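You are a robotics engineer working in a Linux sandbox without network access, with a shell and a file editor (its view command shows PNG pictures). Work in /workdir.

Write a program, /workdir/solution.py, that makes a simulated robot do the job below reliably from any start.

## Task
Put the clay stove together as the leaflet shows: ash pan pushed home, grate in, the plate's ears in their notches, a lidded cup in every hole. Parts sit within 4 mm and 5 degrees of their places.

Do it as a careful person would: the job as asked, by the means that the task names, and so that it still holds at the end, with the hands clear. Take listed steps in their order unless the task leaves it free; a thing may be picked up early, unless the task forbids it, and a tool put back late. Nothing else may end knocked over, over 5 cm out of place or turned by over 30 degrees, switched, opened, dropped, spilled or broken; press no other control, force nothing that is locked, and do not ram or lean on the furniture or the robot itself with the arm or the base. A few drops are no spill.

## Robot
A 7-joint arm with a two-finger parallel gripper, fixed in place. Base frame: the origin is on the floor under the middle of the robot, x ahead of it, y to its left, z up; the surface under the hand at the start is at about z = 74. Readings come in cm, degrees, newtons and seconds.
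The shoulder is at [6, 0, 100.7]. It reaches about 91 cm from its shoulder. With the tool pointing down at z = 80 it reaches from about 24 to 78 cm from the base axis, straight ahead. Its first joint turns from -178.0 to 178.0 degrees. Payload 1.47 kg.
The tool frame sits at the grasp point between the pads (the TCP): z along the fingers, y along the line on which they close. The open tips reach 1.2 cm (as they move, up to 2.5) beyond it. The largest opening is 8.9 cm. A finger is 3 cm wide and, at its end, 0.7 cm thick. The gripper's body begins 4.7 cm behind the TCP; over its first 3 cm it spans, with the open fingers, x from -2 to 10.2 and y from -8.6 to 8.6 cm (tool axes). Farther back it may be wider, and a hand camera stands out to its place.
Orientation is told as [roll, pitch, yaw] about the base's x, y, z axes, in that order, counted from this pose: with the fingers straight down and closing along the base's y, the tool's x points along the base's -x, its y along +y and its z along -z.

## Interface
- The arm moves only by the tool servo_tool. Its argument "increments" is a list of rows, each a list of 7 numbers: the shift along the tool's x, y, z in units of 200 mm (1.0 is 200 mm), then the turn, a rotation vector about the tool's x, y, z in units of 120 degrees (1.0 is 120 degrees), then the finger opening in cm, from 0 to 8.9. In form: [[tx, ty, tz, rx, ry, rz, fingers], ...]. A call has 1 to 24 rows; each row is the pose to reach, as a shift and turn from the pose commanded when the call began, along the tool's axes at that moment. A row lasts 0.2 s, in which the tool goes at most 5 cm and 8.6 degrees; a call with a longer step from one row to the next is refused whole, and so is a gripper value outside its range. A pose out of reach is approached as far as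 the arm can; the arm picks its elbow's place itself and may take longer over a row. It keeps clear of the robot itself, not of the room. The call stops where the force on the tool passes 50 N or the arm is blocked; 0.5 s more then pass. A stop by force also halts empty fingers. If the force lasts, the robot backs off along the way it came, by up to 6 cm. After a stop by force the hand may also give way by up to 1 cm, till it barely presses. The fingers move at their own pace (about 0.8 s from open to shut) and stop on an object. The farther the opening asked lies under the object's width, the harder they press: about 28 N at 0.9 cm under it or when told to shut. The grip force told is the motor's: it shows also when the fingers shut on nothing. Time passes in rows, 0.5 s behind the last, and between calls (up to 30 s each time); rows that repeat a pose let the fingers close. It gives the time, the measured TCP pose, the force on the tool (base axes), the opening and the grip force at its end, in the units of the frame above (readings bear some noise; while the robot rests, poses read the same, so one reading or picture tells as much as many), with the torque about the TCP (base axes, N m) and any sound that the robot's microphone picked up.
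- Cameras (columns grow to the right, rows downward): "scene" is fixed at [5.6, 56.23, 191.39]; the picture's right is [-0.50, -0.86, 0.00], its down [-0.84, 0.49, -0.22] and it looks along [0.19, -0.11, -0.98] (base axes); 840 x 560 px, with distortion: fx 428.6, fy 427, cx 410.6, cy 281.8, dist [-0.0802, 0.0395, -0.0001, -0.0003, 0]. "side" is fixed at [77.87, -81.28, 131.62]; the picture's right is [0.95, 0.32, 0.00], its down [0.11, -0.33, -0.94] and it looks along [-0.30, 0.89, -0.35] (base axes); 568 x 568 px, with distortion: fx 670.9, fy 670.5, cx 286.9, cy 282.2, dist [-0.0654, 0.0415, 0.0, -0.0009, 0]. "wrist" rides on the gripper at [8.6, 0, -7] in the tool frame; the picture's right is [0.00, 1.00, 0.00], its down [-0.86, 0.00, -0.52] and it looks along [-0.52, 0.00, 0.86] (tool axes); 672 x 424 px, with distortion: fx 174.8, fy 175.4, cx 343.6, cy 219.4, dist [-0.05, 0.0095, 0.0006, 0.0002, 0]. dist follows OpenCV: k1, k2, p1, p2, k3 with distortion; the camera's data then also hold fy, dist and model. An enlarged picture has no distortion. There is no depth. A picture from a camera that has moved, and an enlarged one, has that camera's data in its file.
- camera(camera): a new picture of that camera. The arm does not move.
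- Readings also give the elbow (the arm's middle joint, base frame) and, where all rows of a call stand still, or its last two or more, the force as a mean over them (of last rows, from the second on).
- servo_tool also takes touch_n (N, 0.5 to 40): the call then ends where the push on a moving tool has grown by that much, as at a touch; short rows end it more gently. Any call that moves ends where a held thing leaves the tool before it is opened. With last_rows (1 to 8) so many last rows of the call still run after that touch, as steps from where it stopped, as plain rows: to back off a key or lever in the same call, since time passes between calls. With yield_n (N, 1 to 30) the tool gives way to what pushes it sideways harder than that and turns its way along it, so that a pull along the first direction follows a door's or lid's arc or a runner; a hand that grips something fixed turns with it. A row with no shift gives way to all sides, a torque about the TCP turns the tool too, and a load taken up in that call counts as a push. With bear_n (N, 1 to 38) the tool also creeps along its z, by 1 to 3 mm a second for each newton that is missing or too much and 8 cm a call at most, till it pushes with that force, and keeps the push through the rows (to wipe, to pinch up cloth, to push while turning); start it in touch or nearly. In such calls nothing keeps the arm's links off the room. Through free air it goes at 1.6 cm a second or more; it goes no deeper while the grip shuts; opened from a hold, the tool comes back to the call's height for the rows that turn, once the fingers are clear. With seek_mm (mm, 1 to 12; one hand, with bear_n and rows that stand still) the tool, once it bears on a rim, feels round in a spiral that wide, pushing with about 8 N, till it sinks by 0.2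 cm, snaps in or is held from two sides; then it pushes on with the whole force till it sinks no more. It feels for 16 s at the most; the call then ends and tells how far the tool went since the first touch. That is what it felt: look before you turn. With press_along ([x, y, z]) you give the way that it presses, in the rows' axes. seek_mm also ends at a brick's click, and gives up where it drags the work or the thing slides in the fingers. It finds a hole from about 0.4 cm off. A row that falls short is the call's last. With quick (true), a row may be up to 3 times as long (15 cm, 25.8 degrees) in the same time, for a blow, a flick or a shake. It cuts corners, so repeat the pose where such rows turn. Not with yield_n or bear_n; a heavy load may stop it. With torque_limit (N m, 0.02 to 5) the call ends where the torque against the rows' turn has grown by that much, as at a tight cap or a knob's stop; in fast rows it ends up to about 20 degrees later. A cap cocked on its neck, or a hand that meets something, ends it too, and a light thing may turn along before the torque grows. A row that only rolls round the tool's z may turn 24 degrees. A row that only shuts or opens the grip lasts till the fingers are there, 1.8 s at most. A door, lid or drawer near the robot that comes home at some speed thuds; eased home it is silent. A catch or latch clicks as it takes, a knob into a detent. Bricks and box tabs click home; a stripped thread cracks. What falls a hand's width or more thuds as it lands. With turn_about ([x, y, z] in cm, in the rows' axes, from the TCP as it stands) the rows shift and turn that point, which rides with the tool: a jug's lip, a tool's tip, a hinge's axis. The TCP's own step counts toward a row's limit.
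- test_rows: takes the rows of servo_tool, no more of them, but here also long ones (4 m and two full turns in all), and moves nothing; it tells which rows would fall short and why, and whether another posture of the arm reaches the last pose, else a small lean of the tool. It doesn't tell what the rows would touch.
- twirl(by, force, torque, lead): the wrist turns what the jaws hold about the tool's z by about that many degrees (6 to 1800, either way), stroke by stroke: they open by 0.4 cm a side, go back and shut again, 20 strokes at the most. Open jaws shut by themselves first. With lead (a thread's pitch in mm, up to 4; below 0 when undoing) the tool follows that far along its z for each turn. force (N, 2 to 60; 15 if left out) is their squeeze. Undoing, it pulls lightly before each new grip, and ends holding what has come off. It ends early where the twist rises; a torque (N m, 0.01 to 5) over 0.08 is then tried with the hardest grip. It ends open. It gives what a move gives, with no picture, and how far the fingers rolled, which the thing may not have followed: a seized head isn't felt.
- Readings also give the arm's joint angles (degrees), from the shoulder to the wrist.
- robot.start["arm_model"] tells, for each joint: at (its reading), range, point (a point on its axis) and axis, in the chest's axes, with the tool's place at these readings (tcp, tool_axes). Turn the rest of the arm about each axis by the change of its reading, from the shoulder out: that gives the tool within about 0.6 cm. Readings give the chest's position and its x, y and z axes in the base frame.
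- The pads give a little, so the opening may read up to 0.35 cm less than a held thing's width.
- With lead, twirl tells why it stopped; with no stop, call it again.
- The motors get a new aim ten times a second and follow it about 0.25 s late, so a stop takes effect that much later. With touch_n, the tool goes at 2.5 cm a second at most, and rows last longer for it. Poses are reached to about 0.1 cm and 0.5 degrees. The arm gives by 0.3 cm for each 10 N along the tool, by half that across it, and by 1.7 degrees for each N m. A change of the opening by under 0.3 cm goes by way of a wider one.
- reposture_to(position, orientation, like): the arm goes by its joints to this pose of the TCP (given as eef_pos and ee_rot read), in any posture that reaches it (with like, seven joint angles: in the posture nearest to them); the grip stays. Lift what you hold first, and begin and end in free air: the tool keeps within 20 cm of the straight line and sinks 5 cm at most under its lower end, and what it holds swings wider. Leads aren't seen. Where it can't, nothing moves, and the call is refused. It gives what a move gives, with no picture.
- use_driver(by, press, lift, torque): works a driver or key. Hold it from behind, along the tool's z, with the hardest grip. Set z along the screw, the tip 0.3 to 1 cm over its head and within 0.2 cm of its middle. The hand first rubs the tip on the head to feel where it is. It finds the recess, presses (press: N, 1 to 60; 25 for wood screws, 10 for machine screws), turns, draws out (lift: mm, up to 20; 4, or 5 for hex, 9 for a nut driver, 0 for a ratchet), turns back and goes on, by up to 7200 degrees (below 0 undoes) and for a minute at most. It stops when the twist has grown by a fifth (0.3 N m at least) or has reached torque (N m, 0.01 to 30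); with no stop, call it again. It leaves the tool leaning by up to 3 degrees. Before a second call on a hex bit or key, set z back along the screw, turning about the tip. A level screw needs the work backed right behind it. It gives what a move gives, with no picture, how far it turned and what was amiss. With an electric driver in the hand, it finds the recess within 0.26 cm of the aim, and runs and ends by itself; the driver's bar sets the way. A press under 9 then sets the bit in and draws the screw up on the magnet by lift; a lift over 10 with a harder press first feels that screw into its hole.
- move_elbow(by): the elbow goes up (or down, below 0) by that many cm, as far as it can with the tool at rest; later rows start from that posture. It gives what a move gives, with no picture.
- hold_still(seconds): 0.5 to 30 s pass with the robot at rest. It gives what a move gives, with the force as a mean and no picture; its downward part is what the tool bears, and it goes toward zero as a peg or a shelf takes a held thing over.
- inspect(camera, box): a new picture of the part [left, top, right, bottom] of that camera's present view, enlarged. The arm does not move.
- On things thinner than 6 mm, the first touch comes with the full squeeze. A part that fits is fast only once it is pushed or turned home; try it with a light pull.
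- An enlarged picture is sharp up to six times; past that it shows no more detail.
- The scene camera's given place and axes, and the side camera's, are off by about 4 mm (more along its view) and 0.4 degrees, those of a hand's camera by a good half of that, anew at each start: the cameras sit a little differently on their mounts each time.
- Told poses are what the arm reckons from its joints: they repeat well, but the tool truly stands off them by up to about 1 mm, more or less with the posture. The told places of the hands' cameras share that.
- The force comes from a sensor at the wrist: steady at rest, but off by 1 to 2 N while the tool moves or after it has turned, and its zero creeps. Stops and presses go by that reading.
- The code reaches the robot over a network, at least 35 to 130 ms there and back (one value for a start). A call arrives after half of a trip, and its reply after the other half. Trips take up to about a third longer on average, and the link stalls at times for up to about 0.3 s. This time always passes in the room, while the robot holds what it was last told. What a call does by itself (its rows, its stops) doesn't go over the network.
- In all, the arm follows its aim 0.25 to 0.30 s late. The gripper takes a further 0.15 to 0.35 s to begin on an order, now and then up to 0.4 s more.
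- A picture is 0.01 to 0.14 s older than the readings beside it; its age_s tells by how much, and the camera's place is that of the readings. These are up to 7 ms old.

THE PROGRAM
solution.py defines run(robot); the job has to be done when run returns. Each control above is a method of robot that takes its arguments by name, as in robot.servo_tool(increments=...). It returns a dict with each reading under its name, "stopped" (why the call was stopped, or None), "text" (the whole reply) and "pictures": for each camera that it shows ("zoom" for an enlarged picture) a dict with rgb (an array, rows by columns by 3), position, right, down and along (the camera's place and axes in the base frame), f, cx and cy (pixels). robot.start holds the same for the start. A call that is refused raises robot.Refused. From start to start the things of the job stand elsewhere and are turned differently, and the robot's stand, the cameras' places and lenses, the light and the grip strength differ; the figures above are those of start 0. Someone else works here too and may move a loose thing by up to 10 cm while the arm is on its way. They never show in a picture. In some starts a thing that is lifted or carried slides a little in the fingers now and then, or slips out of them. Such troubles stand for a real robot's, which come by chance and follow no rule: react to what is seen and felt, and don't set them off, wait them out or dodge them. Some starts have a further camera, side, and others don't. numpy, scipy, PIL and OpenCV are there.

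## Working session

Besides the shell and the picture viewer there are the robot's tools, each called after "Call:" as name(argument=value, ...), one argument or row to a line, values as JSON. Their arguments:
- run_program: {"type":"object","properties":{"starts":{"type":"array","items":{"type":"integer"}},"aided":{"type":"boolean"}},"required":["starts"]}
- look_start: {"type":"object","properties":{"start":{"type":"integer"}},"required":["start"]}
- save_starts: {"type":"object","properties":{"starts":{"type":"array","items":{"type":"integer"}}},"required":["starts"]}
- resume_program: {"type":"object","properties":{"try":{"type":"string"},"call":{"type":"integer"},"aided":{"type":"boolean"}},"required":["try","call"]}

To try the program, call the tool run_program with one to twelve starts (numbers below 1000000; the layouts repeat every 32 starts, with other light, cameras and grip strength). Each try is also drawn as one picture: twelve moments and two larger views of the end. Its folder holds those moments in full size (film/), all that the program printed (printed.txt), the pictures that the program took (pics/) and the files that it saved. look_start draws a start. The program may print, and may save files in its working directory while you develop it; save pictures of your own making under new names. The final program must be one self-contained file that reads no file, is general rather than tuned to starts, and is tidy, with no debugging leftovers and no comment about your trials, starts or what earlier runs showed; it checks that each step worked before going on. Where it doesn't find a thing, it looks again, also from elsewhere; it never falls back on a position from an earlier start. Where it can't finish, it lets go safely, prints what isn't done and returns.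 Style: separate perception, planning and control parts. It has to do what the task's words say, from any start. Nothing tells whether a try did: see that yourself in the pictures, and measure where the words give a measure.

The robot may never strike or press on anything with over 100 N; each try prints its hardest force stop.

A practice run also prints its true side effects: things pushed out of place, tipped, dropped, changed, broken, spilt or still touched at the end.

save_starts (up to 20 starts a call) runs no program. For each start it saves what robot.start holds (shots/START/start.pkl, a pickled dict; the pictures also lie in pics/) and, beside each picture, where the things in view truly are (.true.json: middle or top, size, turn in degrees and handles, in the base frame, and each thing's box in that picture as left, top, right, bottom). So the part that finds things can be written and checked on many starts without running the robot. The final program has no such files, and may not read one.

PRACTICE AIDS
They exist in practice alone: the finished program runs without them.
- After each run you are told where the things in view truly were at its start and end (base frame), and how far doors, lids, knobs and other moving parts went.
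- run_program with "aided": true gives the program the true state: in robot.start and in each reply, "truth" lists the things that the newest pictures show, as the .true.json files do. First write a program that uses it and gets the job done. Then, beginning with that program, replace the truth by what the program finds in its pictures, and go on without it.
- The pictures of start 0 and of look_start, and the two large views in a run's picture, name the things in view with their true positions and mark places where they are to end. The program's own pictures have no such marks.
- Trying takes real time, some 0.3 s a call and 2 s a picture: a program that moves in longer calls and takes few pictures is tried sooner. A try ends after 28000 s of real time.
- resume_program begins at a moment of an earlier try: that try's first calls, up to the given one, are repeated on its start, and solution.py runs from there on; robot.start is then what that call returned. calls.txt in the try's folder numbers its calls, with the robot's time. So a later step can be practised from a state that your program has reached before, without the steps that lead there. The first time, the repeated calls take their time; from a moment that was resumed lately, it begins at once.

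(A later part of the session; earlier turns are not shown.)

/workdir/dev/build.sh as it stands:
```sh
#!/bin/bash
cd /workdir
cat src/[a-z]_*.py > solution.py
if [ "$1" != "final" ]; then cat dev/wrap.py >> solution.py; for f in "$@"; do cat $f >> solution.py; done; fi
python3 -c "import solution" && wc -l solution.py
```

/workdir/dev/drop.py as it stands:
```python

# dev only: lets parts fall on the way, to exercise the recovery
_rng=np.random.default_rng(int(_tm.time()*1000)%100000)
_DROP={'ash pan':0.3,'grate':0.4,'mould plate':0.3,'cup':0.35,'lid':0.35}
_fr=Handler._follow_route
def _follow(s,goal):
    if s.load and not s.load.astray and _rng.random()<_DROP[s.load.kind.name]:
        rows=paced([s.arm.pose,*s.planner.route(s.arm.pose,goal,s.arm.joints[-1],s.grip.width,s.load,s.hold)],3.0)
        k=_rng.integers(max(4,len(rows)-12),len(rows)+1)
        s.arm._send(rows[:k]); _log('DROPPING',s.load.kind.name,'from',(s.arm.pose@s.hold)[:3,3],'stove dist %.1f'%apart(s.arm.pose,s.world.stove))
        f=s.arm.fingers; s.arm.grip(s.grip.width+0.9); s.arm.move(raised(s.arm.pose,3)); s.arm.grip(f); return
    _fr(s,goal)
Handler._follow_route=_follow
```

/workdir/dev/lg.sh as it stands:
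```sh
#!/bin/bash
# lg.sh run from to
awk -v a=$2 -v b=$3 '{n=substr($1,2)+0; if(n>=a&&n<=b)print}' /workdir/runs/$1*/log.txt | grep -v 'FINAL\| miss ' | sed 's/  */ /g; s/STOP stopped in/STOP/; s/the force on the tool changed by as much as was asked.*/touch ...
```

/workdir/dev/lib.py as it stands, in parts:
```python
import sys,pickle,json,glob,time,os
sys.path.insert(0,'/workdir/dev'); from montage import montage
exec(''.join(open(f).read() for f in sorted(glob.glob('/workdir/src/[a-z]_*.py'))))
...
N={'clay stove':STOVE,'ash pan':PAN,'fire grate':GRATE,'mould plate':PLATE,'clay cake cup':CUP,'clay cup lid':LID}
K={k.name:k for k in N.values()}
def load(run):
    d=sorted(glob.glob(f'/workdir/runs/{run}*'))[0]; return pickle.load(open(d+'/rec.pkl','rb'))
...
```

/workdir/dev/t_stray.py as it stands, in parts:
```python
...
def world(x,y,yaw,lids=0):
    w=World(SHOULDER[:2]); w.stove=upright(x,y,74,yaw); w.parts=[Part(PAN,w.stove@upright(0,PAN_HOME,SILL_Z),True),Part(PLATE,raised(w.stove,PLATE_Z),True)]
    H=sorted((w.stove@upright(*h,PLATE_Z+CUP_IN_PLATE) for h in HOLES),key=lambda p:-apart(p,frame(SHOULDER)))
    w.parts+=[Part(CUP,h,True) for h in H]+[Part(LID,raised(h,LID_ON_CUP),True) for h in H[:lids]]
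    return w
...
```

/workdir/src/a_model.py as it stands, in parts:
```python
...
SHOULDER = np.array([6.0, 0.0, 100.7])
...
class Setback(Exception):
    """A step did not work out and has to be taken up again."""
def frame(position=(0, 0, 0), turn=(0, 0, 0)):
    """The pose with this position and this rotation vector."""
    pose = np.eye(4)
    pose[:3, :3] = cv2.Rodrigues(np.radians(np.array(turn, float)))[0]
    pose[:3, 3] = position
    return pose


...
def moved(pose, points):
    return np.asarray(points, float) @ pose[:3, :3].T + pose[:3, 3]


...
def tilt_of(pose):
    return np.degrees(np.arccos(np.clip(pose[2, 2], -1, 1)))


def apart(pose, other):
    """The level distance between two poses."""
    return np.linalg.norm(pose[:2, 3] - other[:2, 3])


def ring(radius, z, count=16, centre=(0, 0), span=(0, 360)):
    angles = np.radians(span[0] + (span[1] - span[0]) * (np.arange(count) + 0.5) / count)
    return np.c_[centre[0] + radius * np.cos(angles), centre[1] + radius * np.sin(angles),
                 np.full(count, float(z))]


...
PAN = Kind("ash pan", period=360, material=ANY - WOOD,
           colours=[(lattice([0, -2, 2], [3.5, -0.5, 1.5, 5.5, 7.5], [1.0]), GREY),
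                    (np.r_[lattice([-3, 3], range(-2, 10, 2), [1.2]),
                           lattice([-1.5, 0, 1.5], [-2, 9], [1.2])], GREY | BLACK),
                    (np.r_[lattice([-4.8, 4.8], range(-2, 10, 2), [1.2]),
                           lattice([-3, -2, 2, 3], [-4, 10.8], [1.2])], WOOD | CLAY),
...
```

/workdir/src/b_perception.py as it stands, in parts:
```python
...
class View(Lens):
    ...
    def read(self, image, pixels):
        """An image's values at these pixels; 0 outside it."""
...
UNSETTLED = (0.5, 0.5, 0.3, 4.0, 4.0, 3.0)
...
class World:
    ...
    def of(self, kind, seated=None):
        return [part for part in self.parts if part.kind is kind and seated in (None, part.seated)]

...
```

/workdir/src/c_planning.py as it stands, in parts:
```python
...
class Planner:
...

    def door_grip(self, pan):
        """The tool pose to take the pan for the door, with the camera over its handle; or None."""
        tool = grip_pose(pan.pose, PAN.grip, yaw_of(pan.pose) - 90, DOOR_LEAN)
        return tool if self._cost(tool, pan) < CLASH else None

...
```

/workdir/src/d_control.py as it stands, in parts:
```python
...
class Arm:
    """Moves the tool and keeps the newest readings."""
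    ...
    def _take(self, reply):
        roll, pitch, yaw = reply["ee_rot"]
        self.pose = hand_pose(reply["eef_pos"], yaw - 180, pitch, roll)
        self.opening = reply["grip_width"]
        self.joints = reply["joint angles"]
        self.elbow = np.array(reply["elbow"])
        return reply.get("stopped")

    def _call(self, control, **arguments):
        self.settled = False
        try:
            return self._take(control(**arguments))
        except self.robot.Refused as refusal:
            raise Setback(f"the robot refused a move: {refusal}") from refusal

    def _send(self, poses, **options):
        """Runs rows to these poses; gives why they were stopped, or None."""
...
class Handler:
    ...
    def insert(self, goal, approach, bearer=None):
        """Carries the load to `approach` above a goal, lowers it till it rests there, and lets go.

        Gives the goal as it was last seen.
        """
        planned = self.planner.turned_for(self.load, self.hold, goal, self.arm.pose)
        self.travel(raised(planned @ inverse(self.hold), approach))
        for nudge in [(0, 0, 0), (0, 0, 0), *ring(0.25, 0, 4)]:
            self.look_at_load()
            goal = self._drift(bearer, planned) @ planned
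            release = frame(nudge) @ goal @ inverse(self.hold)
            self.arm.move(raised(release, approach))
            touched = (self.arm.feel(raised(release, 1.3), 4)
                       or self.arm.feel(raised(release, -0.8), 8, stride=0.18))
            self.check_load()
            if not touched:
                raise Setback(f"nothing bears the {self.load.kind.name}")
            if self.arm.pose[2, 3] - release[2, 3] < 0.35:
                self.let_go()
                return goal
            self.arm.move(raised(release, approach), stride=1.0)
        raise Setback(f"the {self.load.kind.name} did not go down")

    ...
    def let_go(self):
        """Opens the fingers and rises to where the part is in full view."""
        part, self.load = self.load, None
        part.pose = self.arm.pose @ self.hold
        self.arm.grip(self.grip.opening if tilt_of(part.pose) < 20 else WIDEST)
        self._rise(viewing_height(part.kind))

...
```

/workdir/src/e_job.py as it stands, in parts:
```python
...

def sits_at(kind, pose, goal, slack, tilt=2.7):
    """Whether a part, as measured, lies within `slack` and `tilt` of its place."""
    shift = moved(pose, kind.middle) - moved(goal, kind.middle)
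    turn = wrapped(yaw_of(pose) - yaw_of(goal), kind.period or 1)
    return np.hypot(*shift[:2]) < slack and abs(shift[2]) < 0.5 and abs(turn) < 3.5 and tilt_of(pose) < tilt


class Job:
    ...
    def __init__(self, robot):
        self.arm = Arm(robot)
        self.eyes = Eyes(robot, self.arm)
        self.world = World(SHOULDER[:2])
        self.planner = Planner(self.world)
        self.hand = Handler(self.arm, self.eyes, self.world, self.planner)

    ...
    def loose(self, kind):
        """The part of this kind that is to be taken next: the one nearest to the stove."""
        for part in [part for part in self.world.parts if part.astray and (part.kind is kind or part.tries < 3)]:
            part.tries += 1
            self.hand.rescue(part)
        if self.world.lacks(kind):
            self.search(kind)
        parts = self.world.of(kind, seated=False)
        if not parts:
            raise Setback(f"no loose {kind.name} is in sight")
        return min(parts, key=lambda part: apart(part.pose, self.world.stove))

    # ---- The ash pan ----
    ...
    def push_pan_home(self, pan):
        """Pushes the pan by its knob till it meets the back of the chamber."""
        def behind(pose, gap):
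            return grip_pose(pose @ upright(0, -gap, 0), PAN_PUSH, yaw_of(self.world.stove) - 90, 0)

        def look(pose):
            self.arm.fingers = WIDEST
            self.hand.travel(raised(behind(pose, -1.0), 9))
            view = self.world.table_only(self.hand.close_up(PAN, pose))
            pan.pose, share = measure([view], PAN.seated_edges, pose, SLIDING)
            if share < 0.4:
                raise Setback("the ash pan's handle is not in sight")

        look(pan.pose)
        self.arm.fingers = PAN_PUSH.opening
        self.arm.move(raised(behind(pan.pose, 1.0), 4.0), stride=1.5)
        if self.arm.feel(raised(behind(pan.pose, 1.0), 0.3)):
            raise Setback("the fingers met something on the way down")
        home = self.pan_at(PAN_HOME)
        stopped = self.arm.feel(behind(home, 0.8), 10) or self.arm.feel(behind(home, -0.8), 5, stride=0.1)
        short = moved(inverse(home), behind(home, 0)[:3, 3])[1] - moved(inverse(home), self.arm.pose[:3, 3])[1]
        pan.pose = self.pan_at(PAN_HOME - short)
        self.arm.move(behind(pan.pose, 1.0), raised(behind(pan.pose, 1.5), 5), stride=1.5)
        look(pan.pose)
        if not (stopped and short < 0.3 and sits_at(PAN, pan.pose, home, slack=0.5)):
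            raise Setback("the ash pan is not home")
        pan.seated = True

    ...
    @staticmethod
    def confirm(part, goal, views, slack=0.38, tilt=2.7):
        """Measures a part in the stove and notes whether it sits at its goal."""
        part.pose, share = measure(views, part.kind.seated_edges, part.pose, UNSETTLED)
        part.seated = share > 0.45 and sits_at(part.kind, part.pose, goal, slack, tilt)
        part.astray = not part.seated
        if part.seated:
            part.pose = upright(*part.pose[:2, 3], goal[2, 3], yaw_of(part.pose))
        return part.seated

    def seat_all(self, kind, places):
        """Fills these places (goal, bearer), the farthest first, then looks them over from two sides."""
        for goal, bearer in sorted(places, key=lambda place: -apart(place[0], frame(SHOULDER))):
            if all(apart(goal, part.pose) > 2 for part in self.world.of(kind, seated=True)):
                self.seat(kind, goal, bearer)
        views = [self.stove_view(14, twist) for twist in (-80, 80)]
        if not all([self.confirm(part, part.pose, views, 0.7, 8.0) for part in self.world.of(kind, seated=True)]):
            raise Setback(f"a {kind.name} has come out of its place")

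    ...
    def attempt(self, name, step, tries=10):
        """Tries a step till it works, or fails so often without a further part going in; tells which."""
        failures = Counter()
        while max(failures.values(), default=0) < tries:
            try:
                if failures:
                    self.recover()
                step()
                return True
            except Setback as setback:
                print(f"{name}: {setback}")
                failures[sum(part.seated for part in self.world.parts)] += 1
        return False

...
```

```bash
cd /workdir; cat > /tmp/e.py <<'E'
import sys; sys.path.insert(0,'/workdir/dev'); from ed import *
sub('D','''        for nudge in [(0, 0, 0), (0, 0, 0), *ring(0.25, 0, 4)]:
''','''        for attempt, nudge in enumerate([*np.zeros((3, 3)), *ring(0.25, 0, 4)]):
''')
sub('D','''            if self.arm.pose[2, 3] - release[2, 3] < 0.35:
                self.let_go()
''','''            is_down = self.arm.pose[2, 3] - release[2, 3] < 0.35
            if is_down and (apart(self.arm.pose, release) < 0.11 or attempt >= 2):
                self.load.astray = True
                self.let_go()
''')
sub('D','''        Gives the goal as it was last seen.
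''','''        A load that comes down off centre is lifted and lowered anew. Gives the goal as it was last seen.
''')
sub('E','''        """The part of this kind that is to be taken next: the one nearest to the stove."""
''','''        """The part of this kind that is to be taken next."""
''')
sub('E','''        return min(parts, key=lambda part: apart(part.pose, self.world.stove))
''','''        return self.planner.first_of(parts)
''')
sub('C','''    def door_grip(self, pan):''','''    def first_of(self, parts):
        """Parts at arm's length go first, as a leaning hand needs the far holes; then those near the stove."""
        return min(parts, key=lambda part: apart(part.pose, self.world.stove)
                   - 10 * max(apart(part.pose, frame(SHOULDER)) - 70, 0))

    def door_grip(self, pan):''')
E
python3 /tmp/e.py; dev/lg.sh 024_start120 150 175 200 | grep -v "held \[\|world pic\|\. servo" | cut -c1-150; grep -c "look_at\|pic [0-9]* [0-9]* [0-9]* [a-z]" runs/024_start123/log.txt; grep -B1 -A0 "pic [0-9]* [0-9]* [0-9]* [a-z]" runs/024_start{123,96,116}/log.txt | sed 's/  */ /g' | grep measure | cut -c1-220
```

```text
[153 273] measure pic 153 cup [42.13 8.96 74. ] yaw 0.9 tilt 0.0 share 0.94 moved [ 0.08 0.04 -0. ] err [-0.07 0.06 -0. ] dyaw 0.0 true tilt 0
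[154 274] CHANGED e cup [37.6,8.1,75.2] yaw -175.0 tilt 0 z [74.0,76.4]
[155 276] CHANGED e cup [33.1,7.4,75.2] yaw -174.0 tilt 0 z [74.0,76.4]
[156 276] measure pic 156 cup [42.13 8.96 74. ] yaw 0.9 tilt 0.0 share 0.00 moved [ 0. -0. 0.] err [ 9.03 1.56 -0. ] dyaw 0.0 true tilt 0
[157 276] SETBACK the cup does not stand as expected
[157 276] > recover
[157 276] > free_hand
[164 284] measure pic 164 stove [ 42.58 -12.78 73.99] yaw -84.4 tilt 0.0 share 0.64 moved [ 0.08 -0.02 -0.01] err [ 0.07 0.02 -0.01] dyaw -0.4 true ti
[164 284] > fit_cups
[164 284] > seat_all cup
[164 284] > seat cup mould plate[ 42.61 -12.79 83.75]
[164 284] > pick cup[33.04 7.49 74. ]
[168 290] measure pic 168 cup [33.09 7.38 74. ] yaw 0.0 tilt 0.0 share 0.95 moved [0.05 0.02 0. ] err [-0.01 -0.02 0. ] dyaw 0.0 true tilt 0
[171 292] measure pic 171 cup [33.09 7.39 74. ] yaw 0.0 tilt 0.0 share 0.93 moved [0. 0.01 0. ] err [-0.01 -0.01 0. ] dyaw 0.0 true tilt 0
[174 297] > insert mould plate[ 42.61 -12.79 83.75]
0
runs/024_start116/log.txt:[208 352] measure pic 201 204 208 cup [51.82 14.18 84.13] yaw 29.4 tilt 3.6 share 0.83 moved [0.18 0.06 0.21] err [ 0.05 -0.01 0.03] dyaw 0.0 true tilt 4
runs/024_start116/log.txt:[224 378] measure pic 218 221 224 cup [51.8 14.21 84.09] yaw -2.3 tilt 2.9 share 0.81 moved [-0.02 0.06 -0.01] err [ 0.04 0. -0.01] dyaw 0.0 true tilt 4
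runs/024_start116/log.txt:[224 378] measure pic 218 221 224 cup [51.8 14.22 84.1 ] yaw -2.3 tilt 2.9 share 0.70 moved [-0.01 0.01 0. ] err [ 0.04 0.01 -0.01] dyaw 0.0 true tilt 4
```

```bash
cd /workdir; cat > dev/t_conf2.py <<'E'
exec(open('dev/lib.py').read().split("if __name__")[0])
res={}
for pat in sys.argv[1:]:
  for d in sorted(glob.glob(f'runs/{pat}*')):
    R=load(d[5:]); ids=Counter(e['id'] for e in R['rec'])
    for a,e,b in zip([None]+R['rec'],R['rec'],R['rec'][1:]+[None]):
        if e.get('args') and len(e['args'])==1 and e['args'][0]==UNSETTLED:
            multi=any(x and x['pose'] is e['pose'] for x in (a,b))
            if a and a['pose'] is e['pose']: continue
            p=e['pose']; t=min((o for o in e['truth'] if N.get(o['name']) is K[e['kind']]),key=lambda o:np.linalg.norm(o['centre']-p[:3,3]))
            res.setdefault((e['kind'],multi,t['tilt']>1),[]).append((tilt_of(p),e['share'],p[2,3],np.hypot(*(moved(p,K[e['kind']].middle)[:2]-t['centre'][:2]))))
for k,r in sorted(res.items()):
    r=np.array(r); print(k,len(r),*[np.percentile(c,[0,50,95,100]) for c in r.T])
E
python3 dev/t_conf2.py 024; python3 dev/t_conf2.py 020 021 022 | grep cup
```

```text
('cup', False, False) 72 [0.06 0.48 1.24 1.9 ] [0.69 0.97 1.   1.  ] [83.87 83.92 84.01 84.01] [0.01 0.07 0.13 0.15]
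('cup', False, True) 1 [3.16 3.16 3.16 3.16] [0.59 0.59 0.59 0.59] [84.05 84.05 84.05 84.05] [0.09 0.09 0.09 0.09]
('cup', True, False) 73 [0.02 0.93 2.85 3.6 ] [0.54 0.78 0.92 0.99] [83.84 83.93 83.99 84.  ] [0.01 0.08 0.15 0.18]
('cup', True, True) 2 [2.89 3.23 3.54 3.58] [0.81 0.82 0.83 0.83] [84.09 84.11 84.13 84.13] [0.02 0.02 0.02 0.02]
('grate', False, False) 12 [0.08 0.42 1.23 1.56] [0.88 0.96 0.99 1.  ] [78.99 79.02 79.15 79.21] [0.   0.08 0.12 0.14]
('lid', False, False) 72 [0.52 1.11 1.47 1.75] [0.88 0.99 1.   1.  ] [85.59 85.66 85.72 85.75] [0.   0.08 0.16 0.18]
('lid', True, False) 72 [0.03 0.67 2.09 3.54] [0.81 0.96 1.   1.  ] [85.53 85.64 85.68 85.68] [0.02 0.07 0.15 0.17]
('mould plate', False, False) 12 [0.11 0.23 0.49 0.59] [0.7  0.81 0.85 0.85] [83.66 83.73 83.78 83.81] [0.02 0.07 0.11 0.11]
('cup', False, False) 108 [0.07 0.49 1.67 2.43] [0.78 0.99 1.   1.  ] [83.85 83.93 84.02 84.06] [0.   0.07 0.12 0.14]
('cup', False, True) 2 [3.28 3.39 3.48 3.49] [1. 1. 1. 1.] [84.06 84.06 84.07 84.07] [0.12 0.13 0.14 0.14]
('cup', True, False) 114 [0.03 0.67 2.83 3.26] [0.55 0.8  0.92 0.98] [74.03 83.95 84.04 84.99] [0.   0.06 0.13 0.21]
('cup', True, True) 7 [ 0.17  3.95 22.48 25.87] [0.56 0.96 1.   1.  ] [73.06 84.09 84.83 84.91] [0.04 0.1  0.21 0.24]
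```

```bash
cd /workdir; cat > /tmp/e.py <<'E'
import sys; sys.path.insert(0,'/workdir/dev'); from ed import *
sub('E','def sits_at(kind, pose, goal, slack, tilt=2.7):','def sits_at(kind, pose, goal, slack, tilt):')
sub('E','sits_at(PAN, pan.pose, home, slack=0.5)','sits_at(PAN, pan.pose, home, slack=0.5, tilt=3.0)')
sub('E','slack=0.38, tilt=2.7):','slack=0.38, tilt=2.4):')
sub('E','views, 0.7, 8.0) for part in self.world.of(kind, seated=True)]):','views, slack=0.7, tilt=8.0)\n                    for part in self.world.of(kind, seated=True)]):')
sub('E','''        self.arm = Arm(robot)
''','''        self.setbacks = (Setback, robot.Refused)
        self.arm = Arm(robot)
''')
sub('E','except Setback as setback:','except self.setbacks as setback:')
sub('D','''        try:
            return self._take(control(**arguments))
        except self.robot.Refused as refusal:
            raise Setback(f"the robot refused a move: {refusal}") from refusal
''','''        return self._take(control(**arguments))
''')
E
python3 /tmp/e.py; dev/build.sh dev/drop.py
```

```text
1888 solution.py
```

Call:
run_program(
  starts=[129,130,131,132,134,135,136,137],
  aided=true,
)

```text
start 129: the program ran to its end; ended at 822 s after 502 calls; force stops 0; side effects: none; picture: runs/025_start129/film.png
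truly, at the start (base frame, cm): clay stove middle [31.8, 46.0, 79.3], turned -45.0 degrees; ash pan middle [-6.6, 65.4, 75.6], turned 40.0 degrees; fire grate middle [9.6, 43.8, 75.7], turned -48.0 degrees; mould plate middle [20.9, 78.8, 76.2], turned -4.0 degrees; clay cake cup middle [42.7, 18.2, 75.2], turned -45.0 degrees; clay cup lid middle [21.8, 27.8, 75.7], turned -128.0 degrees; clay cake cup middle [58.2, 33.0, 75.2], turned 50.0 degrees; clay cup lid middle [65.2, 21.8, 75.7], turned 103.0 degrees; clay cake cup middle [50.1, 37.9, 75.2], turned 60.0 degrees; clay cup lid middle [59.8, 11.9, 75.7], turned -78.0 degrees; clay cake cup middle [50.6, -1.2, 75.2], turned -135.0 degrees; clay cup lid middle [43.0, 29.8, 75.7], turned -148.0 degrees; clay cake cup middle [53.3, 24.5, 75.2], turned -67.0 degrees; clay cup lid middle [34.0, 23.9, 75.7], turned 77.0 degrees; clay cake cup middle [77.7, 23.7, 75.2], turned -123.0 degrees; clay cup lid middle [39.2, 9.5, 75.7], turned -17.0 degrees
truly, at the end (base frame, cm): clay stove middle [31.8, 46.0, 79.3], turned -45.0 degrees; ash pan middle [27.9, 42.1, 76.2], turned -45.0 degrees; fire grate middle [31.9, 46.1, 80.7], turned -78.0 degrees; mould plate middle [31.8, 46.1, 85.9], turned -45.0 degrees; clay cake cup middle [38.5, 44.4, 85.1], turned 30.0 degrees; clay cup lid middle [30.0, 52.7, 87.4], turned 9.0 degrees; clay cake cup middle [33.7, 39.5, 85.1], turned 90.0 degrees; clay cup lid middle [33.7, 39.5, 87.4], turned 142.0 degrees; clay cake cup middle [30.1, 52.6, 85.1], turned -164.0 degrees; clay cup lid middle [27.1, 41.2, 87.4], turned -34.0 degrees; clay cake cup middle [27.0, 41.3, 85.1], turned -15.0 degrees; clay cup lid middle [36.6, 50.9, 87.4], turned -58.0 degrees; clay cake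 cup middle [25.2, 47.8, 85.1], turned -36.0 degrees; clay cup lid middle [38.5, 44.3, 87.4], turned 91.0 degrees; clay cake cup middle [36.6, 50.9, 85.1], turned -108.0 degrees; clay cup lid middle [25.2, 47.8, 87.4], turned 30.0 degrees
cups: the cup slipped out
cups: the cup does not stand as expected
cups: the cup is no longer where it was
lids: the lid slipped out
lids: the lid slipped out
The stove is put together.

start 130: the program ran to its end; ended at 2152 s after 1251 calls; force stops 0; side effects: none; picture: runs/025_start130/film.png
truly, at the start (base frame, cm): clay stove middle [50.0, 20.0, 79.3], turned -90.0 degrees; ash pan middle [32.9, 62.3, 75.6], turned -37.0 degrees; fire grate middle [33.2, 42.0, 75.7], turned -79.0 degrees; mould plate middle [61.7, 52.5, 76.2], turned -146.0 degrees; clay cake cup middle [61.6, -3.1, 75.2], turned -172.0 degrees; clay cup lid middle [30.7, 27.5, 75.7], turned -5.0 degrees; clay cake cup middle [59.8, -15.2, 75.2], turned 60.0 degrees; clay cup lid middle [32.0, 4.9, 75.7], turned 70.0 degrees; clay cake cup middle [58.0, -29.0, 75.2], turned 152.0 degrees; clay cup lid middle [36.8, -29.4, 75.7], turned 118.0 degrees; clay cake cup middle [49.2, -11.4, 75.2], turned 139.0 degrees; clay cup lid middle [31.9, -19.0, 75.7], turned -30.0 degrees; clay cake cup middle [40.4, -10.3, 75.2], turned -104.0 degrees; clay cup lid middle [31.2, -4.9, 75.7], turned -98.0 degrees; clay cake cup middle [45.6, -25.8, 75.2], turned -20.0 degrees; clay cup lid middle [41.8, 3.4, 75.7], turned -1.0 degrees
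truly, at the end (base frame, cm): clay stove middle [50.0, 20.0, 79.3], turned -90.0 degrees; ash pan middle [44.5, 20.1, 76.2], turned -90.0 degrees; fire grate middle [50.1, 20.0, 80.7], turned -108.0 degrees; mould plate middle [50.1, 20.0, 85.9], turned -90.0 degrees; clay cake cup middle [57.0, 20.0, 85.1], turned -142.0 degrees; clay cup lid middle [57.1, 20.0, 87.4], turned -12.0 degrees; clay cake cup middle [46.8, 26.0, 85.1], turned 125.0 degrees; clay cup lid middle [46.7, 26.0, 87.4], turned 158.0 degrees; clay cake cup middle [43.3, 20.0, 85.1], turned -103.0 degrees; clay cup lid middle [43.3, 19.9, 87.4], turned -134.0 degrees; clay cake cup middle [53.6, 26.0, 85.1], turned -37.0 degrees; clay cup lid middle [46.6, 14.2, 87.4], turned 119.0 degrees; clay cake cup middle [53.6, 14.2, 85.1], turned -77.0 degrees; clay cup lid middle [53.6, 14.2, 87.4], turned -69.0 degrees; clay cake cup middle [46.6, 14.1, 85.1], turned 163.0 degrees; clay cup lid middle [53.6, 26.0, 87.4], turned 66.0 degrees
grate: the grate slipped out
grate: the grate slipped out
cups: the cup slipped out
cups: the cup slipped out
cups: the cup slipped out
cups: the cup slipped out
cups: the cup did not go down
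cups: the cup slipped out
cups: the cup is hard to reach
cups: the cup slipped out
cups: the cup slipped out
lids: the lid slipped out
lids: the lid slipped out
lids: the lid slipped out
lids: the lid does not stand as expected
lids: the lid slipped out
lids: the lid slipped out
lids: the lid slipped out
lids: the lid slipped out
lids: the lid slipped out
lids: the lid slipped out
lids: the lid is hard to reach
lids: the lid is no longer where it was
lids: the lid is hard to reach
The stove is put together.

start 131: the program ran to its end; ended at 1655 s after 965 calls; force stops 0; side effects: none; picture: runs/025_start131/film.png
truly, at the start (base frame, cm): clay stove middle [33.4, 53.0, 79.3], turned -48.0 degrees; ash pan middle [-8.9, 67.7, 75.6], turned -141.0 degrees; fire grate middle [6.8, 46.3, 75.7], turned -138.0 degrees; mould plate middle [12.8, 78.7, 76.2], turned 28.0 degrees; clay cake cup middle [62.9, 11.2, 75.2], turned -97.0 degrees; clay cup lid middle [41.9, 30.3, 75.7], turned -111.0 degrees; clay cake cup middle [62.0, 37.0, 75.2], turned -168.0 degrees; clay cup lid middle [19.4, 41.3, 75.7], turned 32.0 degrees; clay cake cup middle [58.7, 20.5, 75.2], turned 135.0 degrees; clay cup lid middle [46.3, 16.9, 75.7], turned 151.0 degrees; clay cake cup middle [49.8, 43.3, 75.2], turned -16.0 degrees; clay cup lid middle [24.7, 27.2, 75.7], turned -124.0 degrees; clay cake cup middle [51.0, 25.0, 75.2], turned 164.0 degrees; clay cup lid middle [33.6, 20.4, 75.7], turned -44.0 degrees; clay cake cup middle [52.7, 8.6, 75.2], turned 9.0 degrees; clay cup lid middle [40.0, 10.9, 75.7], turned 42.0 degrees
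truly, at the end (base frame, cm): clay stove middle [33.4, 53.0, 79.3], turned -48.0 degrees; ash pan middle [29.2, 49.4, 76.2], turned -48.0 degrees; fire grate middle [33.4, 53.1, 80.7], turned -171.0 degrees; mould plate middle [33.4, 53.1, 85.9], turned -49.0 degrees; clay cake cup middle [28.2, 48.6, 85.1], turned 4.0 degrees; clay cup lid middle [38.4, 57.6, 87.4], turned -86.0 degrees; clay cake cup middle [39.8, 50.9, 85.1], turned -128.0 degrees; clay cup lid middle [32.0, 60.0, 87.4], turned -124.0 degrees; clay cake cup middle [26.9, 55.4, 85.1], turned 162.0 degrees; clay cup lid middle [26.9, 55.4, 87.4], turned -168.0 degrees; clay cake cup middle [38.5, 57.6, 85.1], turned 2.0 degrees; clay cup lid middle [59.0, 12.7, 75.7], turned -175.0 degrees; clay cake cup middle [32.0, 59.9, 85.1], turned -80.0 degrees; clay cup lid middle [39.9, 50.8, 87.4], turned -19.0 degrees; clay cake cup middle [34.6, 46.4, 85.1], turned 83.0 degrees; clay cup lid middle [37.8, 41.8, 75.6], turned -8.0 degrees
ash pan: the grate slipped out
ash pan: the lid slipped out
cups: the cup slipped out
cups: the cup slipped out
lids: the lid slipped out
lids: the lid slipped out
lids: the lid is no longer where it was
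lids: the lid slipped out
lids: the lid slipped out
lids: the lid slipped out
lids: the lid slipped out
lids: the lid slipped out
lids: the lid is hard to reach
lids: the lid is hard to reach
lids: the lid is hard to reach
lids: the lid is hard to reach
lids: the lid is hard to reach
lids: the lid is hard to reach
Not done: lids

start 132: the program ran to its end; ended at 1515 s after 835 calls; force stops 0; side effects: none; picture: runs/025_start132/film.png
truly, at the start (base frame, cm): clay stove middle [31.8, 46.0, 79.3], turned -45.0 degrees; ash pan middle [-5.5, 64.7, 75.6], turned -139.0 degrees; fire grate middle [8.6, 49.0, 75.7], turned -69.0 degrees; mould plate middle [16.8, 75.1, 76.2], turned 139.0 degrees; clay cake cup middle [63.0, 24.0, 75.2], turned -69.0 degrees; clay cup lid middle [32.8, 13.4, 75.7], turned -63.0 degrees; clay cake cup middle [57.6, 33.2, 75.2], turned -121.0 degrees; clay cup lid middle [61.6, 2.5, 75.7], turned -66.0 degrees; clay cake cup middle [47.9, 35.5, 75.2], turned 62.0 degrees; clay cup lid middle [30.1, 24.2, 75.7], turned 143.0 degrees; clay cake cup middle [39.9, 19.4, 75.2], turned 49.0 degrees; clay cup lid middle [14.9, 35.5, 75.7], turned 22.0 degrees; clay cake cup middle [53.6, 20.5, 75.2], turned -34.0 degrees; clay cup lid middle [48.5, 9.6, 75.7], turned -138.0 degrees; clay cake cup middle [58.7, 11.6, 75.2], turned -133.0 degrees; clay cup lid middle [50.9, 0.4, 75.7], turned -39.0 degrees
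truly, at the end (base frame, cm): clay stove middle [31.8, 46.0, 79.3], turned -45.0 degrees; ash pan middle [27.8, 42.1, 76.2], turned -45.0 degrees; fire grate middle [31.9, 46.0, 80.7], turned -19.0 degrees; mould plate middle [31.9, 46.0, 85.9], turned 135.0 degrees; clay cake cup middle [27.1, 41.2, 85.1], turned 15.0 degrees; clay cup lid middle [38.6, 44.3, 87.4], turned -32.0 degrees; clay cake cup middle [38.6, 44.3, 85.1], turned -61.0 degrees; clay cup lid middle [61.6, 2.5, 75.7], turned -66.0 degrees; clay cake cup middle [36.8, 50.9, 85.1], turned 90.0 degrees; clay cup lid middle [36.8, 50.9, 87.4], turned 161.0 degrees; clay cake cup middle [30.2, 52.6, 85.1], turned 139.0 degrees; clay cup lid middle [30.2, 52.6, 87.4], turned -3.0 degrees; clay cake cup middle [25.4, 47.8, 85.1], turned -44.0 degrees; clay cup lid middle [25.4, 47.8, 87.4], turned -77.0 degrees; clay cake cup middle [33.7, 39.4, 85.1], turned -88.0 degrees; clay cup lid middle [37.3, 33.4, 75.6], turned 13.0 degrees
grate: the grate slipped out
grate: the grate slipped out
cups: the cup slipped out
cups: the cup slipped out
cups: the cup slipped out
cups: the cup does not stand as expected
lids: the lid slipped out
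lids: the lid is hard to reach
lids: the lid is hard to reach
lids: the lid is hard to reach
lids: the lid is hard to reach
lids: the lid is hard to reach
lids: the lid is hard to reach
lids: the lid is hard to reach
lids: the lid is hard to reach
lids: the lid is hard to reach
Not done: lids

start 134: the program ran to its end; ended at 677 s after 442 calls; force stops 0; side effects: none; picture: runs/025_start134/film.png
truly, at the start (base frame, cm): clay stove middle [31.7, 53.7, 79.3], turned -45.0 degrees; ash pan middle [-4.1, 71.1, 75.6], turned -138.0 degrees; fire grate middle [10.3, 48.6, 75.7], turned -42.0 degrees; mould plate middle [17.5, 81.4, 76.2], turned -142.0 degrees; clay cake cup middle [47.1, 44.8, 75.2], turned 22.0 degrees; clay cup lid middle [53.0, 36.0, 75.7], turned 131.0 degrees; clay cake cup middle [71.8, 29.3, 75.2], turned 84.0 degrees; clay cup lid middle [26.5, 33.5, 75.7], turned 109.0 degrees; clay cake cup middle [61.0, 22.6, 75.2], turned -106.0 degrees; clay cup lid middle [55.3, 11.9, 75.7], turned -152.0 degrees; clay cake cup middle [40.8, 31.8, 75.2], turned 84.0 degrees; clay cup lid middle [20.5, 39.8, 75.7], turned 45.0 degrees; clay cake cup middle [50.8, 27.3, 75.2], turned -35.0 degrees; clay cup lid middle [30.2, 24.5, 75.7], turned -17.0 degrees; clay cake cup middle [63.7, 34.3, 75.2], turned -139.0 degrees; clay cup lid middle [41.2, 19.1, 75.7], turned -126.0 degrees
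truly, at the end (base frame, cm): clay stove middle [31.7, 53.7, 79.3], turned -45.0 degrees; ash pan middle [27.8, 49.7, 76.2], turned -45.0 degrees; fire grate middle [31.6, 53.8, 80.7], turned -72.0 degrees; mould plate middle [31.7, 53.7, 85.9], turned 135.0 degrees; clay cake cup middle [36.6, 58.6, 85.1], turned 67.0 degrees; clay cup lid middle [38.2, 52.0, 87.4], turned 145.0 degrees; clay cake cup middle [38.2, 52.0, 85.1], turned 177.0 degrees; clay cup lid middle [36.5, 58.5, 87.4], turned 106.0 degrees; clay cake cup middle [27.0, 49.0, 85.1], turned -16.0 degrees; clay cup lid middle [26.9, 49.0, 87.4], turned -92.0 degrees; clay cake cup middle [29.9, 60.4, 85.1], turned 160.0 degrees; clay cup lid middle [29.9, 60.3, 87.4], turned 41.0 degrees; clay cake cup middle [25.2, 55.4, 85.1], turned -16.0 degrees; clay cup lid middle [25.2, 55.4, 87.4], turned 13.0 degrees; clay cake cup middle [33.5, 47.1, 85.1], turned -99.0 degrees; clay cup lid middle [33.5, 47.1, 87.4], turned -97.0 degrees
ash pan: the lid slipped out
cups: the cup slipped out
The stove is put together.

start 135: the program ran to its end; ended at 999 s after 610 calls; force stops 0; side effects: none; picture: runs/025_start135/film.png
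truly, at the start (base frame, cm): clay stove middle [42.4, 49.5, 79.3], turned -45.0 degrees; ash pan middle [3.1, 72.9, 75.6], turned -128.0 degrees; fire grate middle [12.4, 48.0, 75.7], turned 47.0 degrees; mould plate middle [30.7, 78.3, 76.2], turned 40.0 degrees; clay cake cup middle [61.9, 39.5, 75.2], turned -85.0 degrees; clay cup lid middle [34.2, 30.7, 75.7], turned -42.0 degrees; clay cake cup middle [72.2, 34.4, 75.2], turned -39.0 degrees; clay cup lid middle [52.1, 21.9, 75.7], turned -52.0 degrees; clay cake cup middle [60.7, 26.0, 75.2], turned -176.0 degrees; clay cup lid middle [62.2, 10.3, 75.7], turned -155.0 degrees; clay cake cup middle [54.5, 32.9, 75.2], turned 86.0 degrees; clay cup lid middle [22.7, 39.9, 75.7], turned 79.0 degrees; clay cake cup middle [73.9, 19.6, 75.2], turned -42.0 degrees; clay cup lid middle [47.5, 13.9, 75.7], turned -103.0 degrees; clay cake cup middle [37.6, 22.2, 75.2], turned 65.0 degrees; clay cup lid middle [58.7, 1.2, 75.7], turned -31.0 degrees
truly, at the end (base frame, cm): clay stove middle [42.4, 49.5, 79.3], turned -45.0 degrees; ash pan middle [38.5, 45.6, 76.2], turned -45.0 degrees; fire grate middle [42.5, 49.6, 80.7], turned 16.0 degrees; mould plate middle [42.5, 49.6, 85.9], turned -45.0 degrees; clay cake cup middle [40.7, 56.2, 85.1], turned 5.0 degrees; clay cup lid middle [47.3, 54.4, 87.4], turned -7.0 degrees; clay cake cup middle [37.7, 44.7, 85.1], turned -53.0 degrees; clay cup lid middle [49.1, 47.8, 87.4], turned -36.0 degrees; clay cake cup middle [35.9, 51.2, 85.1], turned -146.0 degrees; clay cup lid middle [44.4, 42.9, 87.4], turned -122.0 degrees; clay cake cup middle [47.3, 54.5, 85.1], turned 71.0 degrees; clay cup lid middle [40.7, 56.2, 87.4], turned 55.0 degrees; clay cake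 cup middle [44.4, 42.9, 85.1], turned -12.0 degrees; clay cup lid middle [35.9, 51.2, 87.4], turned -67.0 degrees; clay cake cup middle [49.2, 47.8, 85.1], turned 176.0 degrees; clay cup lid middle [37.7, 44.7, 87.4], turned 30.0 degrees
cups: the cup slipped out
cups: the cup does not stand as expected
cups: the cup slipped out
lids: the lid slipped out
lids: the lid slipped out
lids: the lid is no longer where it was
lids: the lid is no longer where it was
lids: the lid is no longer where it was
The stove is put together.

start 136: the program ran to its end; ended at 1069 s after 682 calls; force stops 0; side effects: none; picture: runs/025_start136/film.png
truly, at the start (base frame, cm): clay stove middle [51.6, -33.0, 79.3], turned -141.0 degrees; ash pan middle [70.2, 7.5, 75.6], turned -34.0 degrees; fire grate middle [56.2, -5.9, 75.7], turned -140.0 degrees; mould plate middle [87.3, -15.2, 76.2], turned -87.0 degrees; clay cake cup middle [47.1, -54.9, 75.2], turned -159.0 degrees; clay cup lid middle [28.4, -45.1, 75.7], turned -136.0 degrees; clay cake cup middle [36.5, -63.1, 75.2], turned -38.0 degrees; clay cup lid middle [17.6, -41.4, 75.7], turned -155.0 degrees; clay cake cup middle [20.2, -70.8, 75.2], turned 103.0 degrees; clay cup lid middle [36.6, -23.2, 75.7], turned -46.0 degrees; clay cake cup middle [29.8, -28.9, 75.2], turned -148.0 degrees; clay cup lid middle [37.3, -47.3, 75.7], turned -69.0 degrees; clay cake cup middle [7.8, -47.4, 75.2], turned 138.0 degrees; clay cup lid middle [12.6, -54.4, 75.7], turned 176.0 degrees; clay cake cup middle [22.9, -61.5, 75.2], turned -39.0 degrees; clay cup lid middle [21.1, -50.4, 75.7], turned -126.0 degrees
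truly, at the end (base frame, cm): clay stove middle [51.6, -33.0, 79.3], turned -141.0 degrees; ash pan middle [48.1, -28.8, 76.2], turned -141.0 degrees; fire grate middle [51.6, -33.1, 80.7], turned -163.0 degrees; mould plate middle [51.6, -33.0, 85.9], turned -141.0 degrees; clay cake cup middle [58.4, -31.9, 85.1], turned -90.0 degrees; clay cup lid middle [49.1, -39.3, 87.4], turned -113.0 degrees; clay cake cup middle [49.2, -39.3, 85.1], turned 75.0 degrees; clay cup lid middle [54.0, -26.7, 87.4], turned -115.0 degrees; clay cake cup middle [54.1, -26.7, 85.1], turned 143.0 degrees; clay cup lid middle [58.3, -31.8, 87.4], turned -52.0 degrees; clay cake cup middle [55.9, -38.3, 85.1], turned -108.0 degrees; clay cup lid middle [55.9, -38.3, 87.4], turned -36.0 degrees; clay cake cup middle [47.3, -27.7, 85.1], turned -27.0 degrees; clay cup lid middle [47.2, -27.6, 87.4], turned -131.0 degrees; clay cake cup middle [44.9, -34.1, 85.1], turned -140.0 degrees; clay cup lid middle [44.9, -34.2, 87.4], turned -84.0 degrees
ash pan: the ash pan does not stand as expected
grate: the arm did not arrive: stopped in row 11: the held thing left the tool
mould plate: the mould plate slipped out
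mould plate: the mould plate does not stand as expected
cups: the cup slipped out
cups: the cup slipped out
cups: the cup is no longer where it was
cups: the cup is hard to reach
cups: the cup slipped out
cups: the arm did not arrive: out of reach
cups: the arm did not arrive: out of reach
cups: the arm did not arrive: out of reach
cups: the arm did not arrive: out of reach
cups: the arm did not arrive: out of reach
cups: the arm did not arrive: out of reach
cups: the arm did not arrive: out of reach
cups: the arm did not arrive: out of reach
lids: the lid slipped out
lids: the lid slipped out
lids: the lid slipped out
The stove is put together.

start 137: the program ran to its end; ended at 1360 s after 673 calls; force stops 0; side effects: none; picture: runs/025_start137/film.png
truly, at the start (base frame, cm): clay stove middle [39.7, 47.4, 79.3], turned -45.0 degrees; ash pan middle [-1.4, 64.9, 75.6], turned -146.0 degrees; fire grate middle [12.6, 50.1, 75.7], turned -16.0 degrees; mould plate middle [23.0, 77.7, 76.2], turned 8.0 degrees; clay cake cup middle [57.3, 35.2, 75.2], turned -34.0 degrees; clay cup lid middle [47.4, 30.5, 75.7], turned 81.0 degrees; clay cake cup middle [28.8, 27.8, 75.2], turned 172.0 degrees; clay cup lid middle [23.1, 36.0, 75.7], turned -59.0 degrees; clay cake cup middle [53.3, 2.6, 75.2], turned 23.0 degrees; clay cup lid middle [72.3, 17.1, 75.7], turned -44.0 degrees; clay cake cup middle [47.3, 11.7, 75.2], turned -9.0 degrees; clay cup lid middle [42.2, 22.7, 75.7], turned -53.0 degrees; clay cake cup middle [52.5, 24.0, 75.2], turned -50.0 degrees; clay cup lid middle [66.8, 30.0, 75.7], turned -58.0 degrees; clay cake cup middle [63.9, 21.4, 75.2], turned 31.0 degrees; clay cup lid middle [62.5, 8.3, 75.7], turned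 129.0 degrees
truly, at the end (base frame, cm): clay stove middle [39.7, 47.4, 79.3], turned -45.0 degrees; ash pan middle [35.7, 43.6, 76.2], turned -45.0 degrees; fire grate middle [39.7, 47.5, 80.7], turned -46.0 degrees; mould plate middle [39.7, 47.3, 85.9], turned -45.0 degrees; clay cake cup middle [46.2, 45.4, 85.1], turned 12.0 degrees; clay cup lid middle [47.4, 30.5, 75.7], turned 81.0 degrees; clay cake cup middle [44.5, 52.0, 85.1], turned -160.0 degrees; clay cup lid middle [22.9, 51.0, 75.7], turned -67.0 degrees; clay cake cup middle [53.3, 2.6, 75.2], turned 23.0 degrees; clay cup lid middle [72.3, 17.1, 75.7], turned -44.0 degrees; clay cake cup middle [47.3, 11.7, 75.2], turned -9.0 degrees; clay cup lid middle [42.2, 22.7, 75.7], turned -53.0 degrees; clay cake cup middle [38.0, 53.9, 85.1], turned -69.0 degrees; clay cup lid middle [66.8, 30.0, 75.7], turned -58.0 degrees; clay cake cup middle [48.9, 40.0, 86.1], turned 37.0 degrees; clay cup lid middle [62.5, 8.3, 75.7], turned 129.0 degrees
ash pan: the lid slipped out
cups: the cup slipped out
cups: the cup slipped out
cups: the cup is hard to reach
cups: the cup is hard to reach
cups: the cup is hard to reach
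cups: the cup is hard to reach
cups: the cup is hard to reach
cups: the cup is hard to reach
cups: the cup is hard to reach
cups: the cup is hard to reach
cups: the cup is hard to reach
Not done: cups, lids
```

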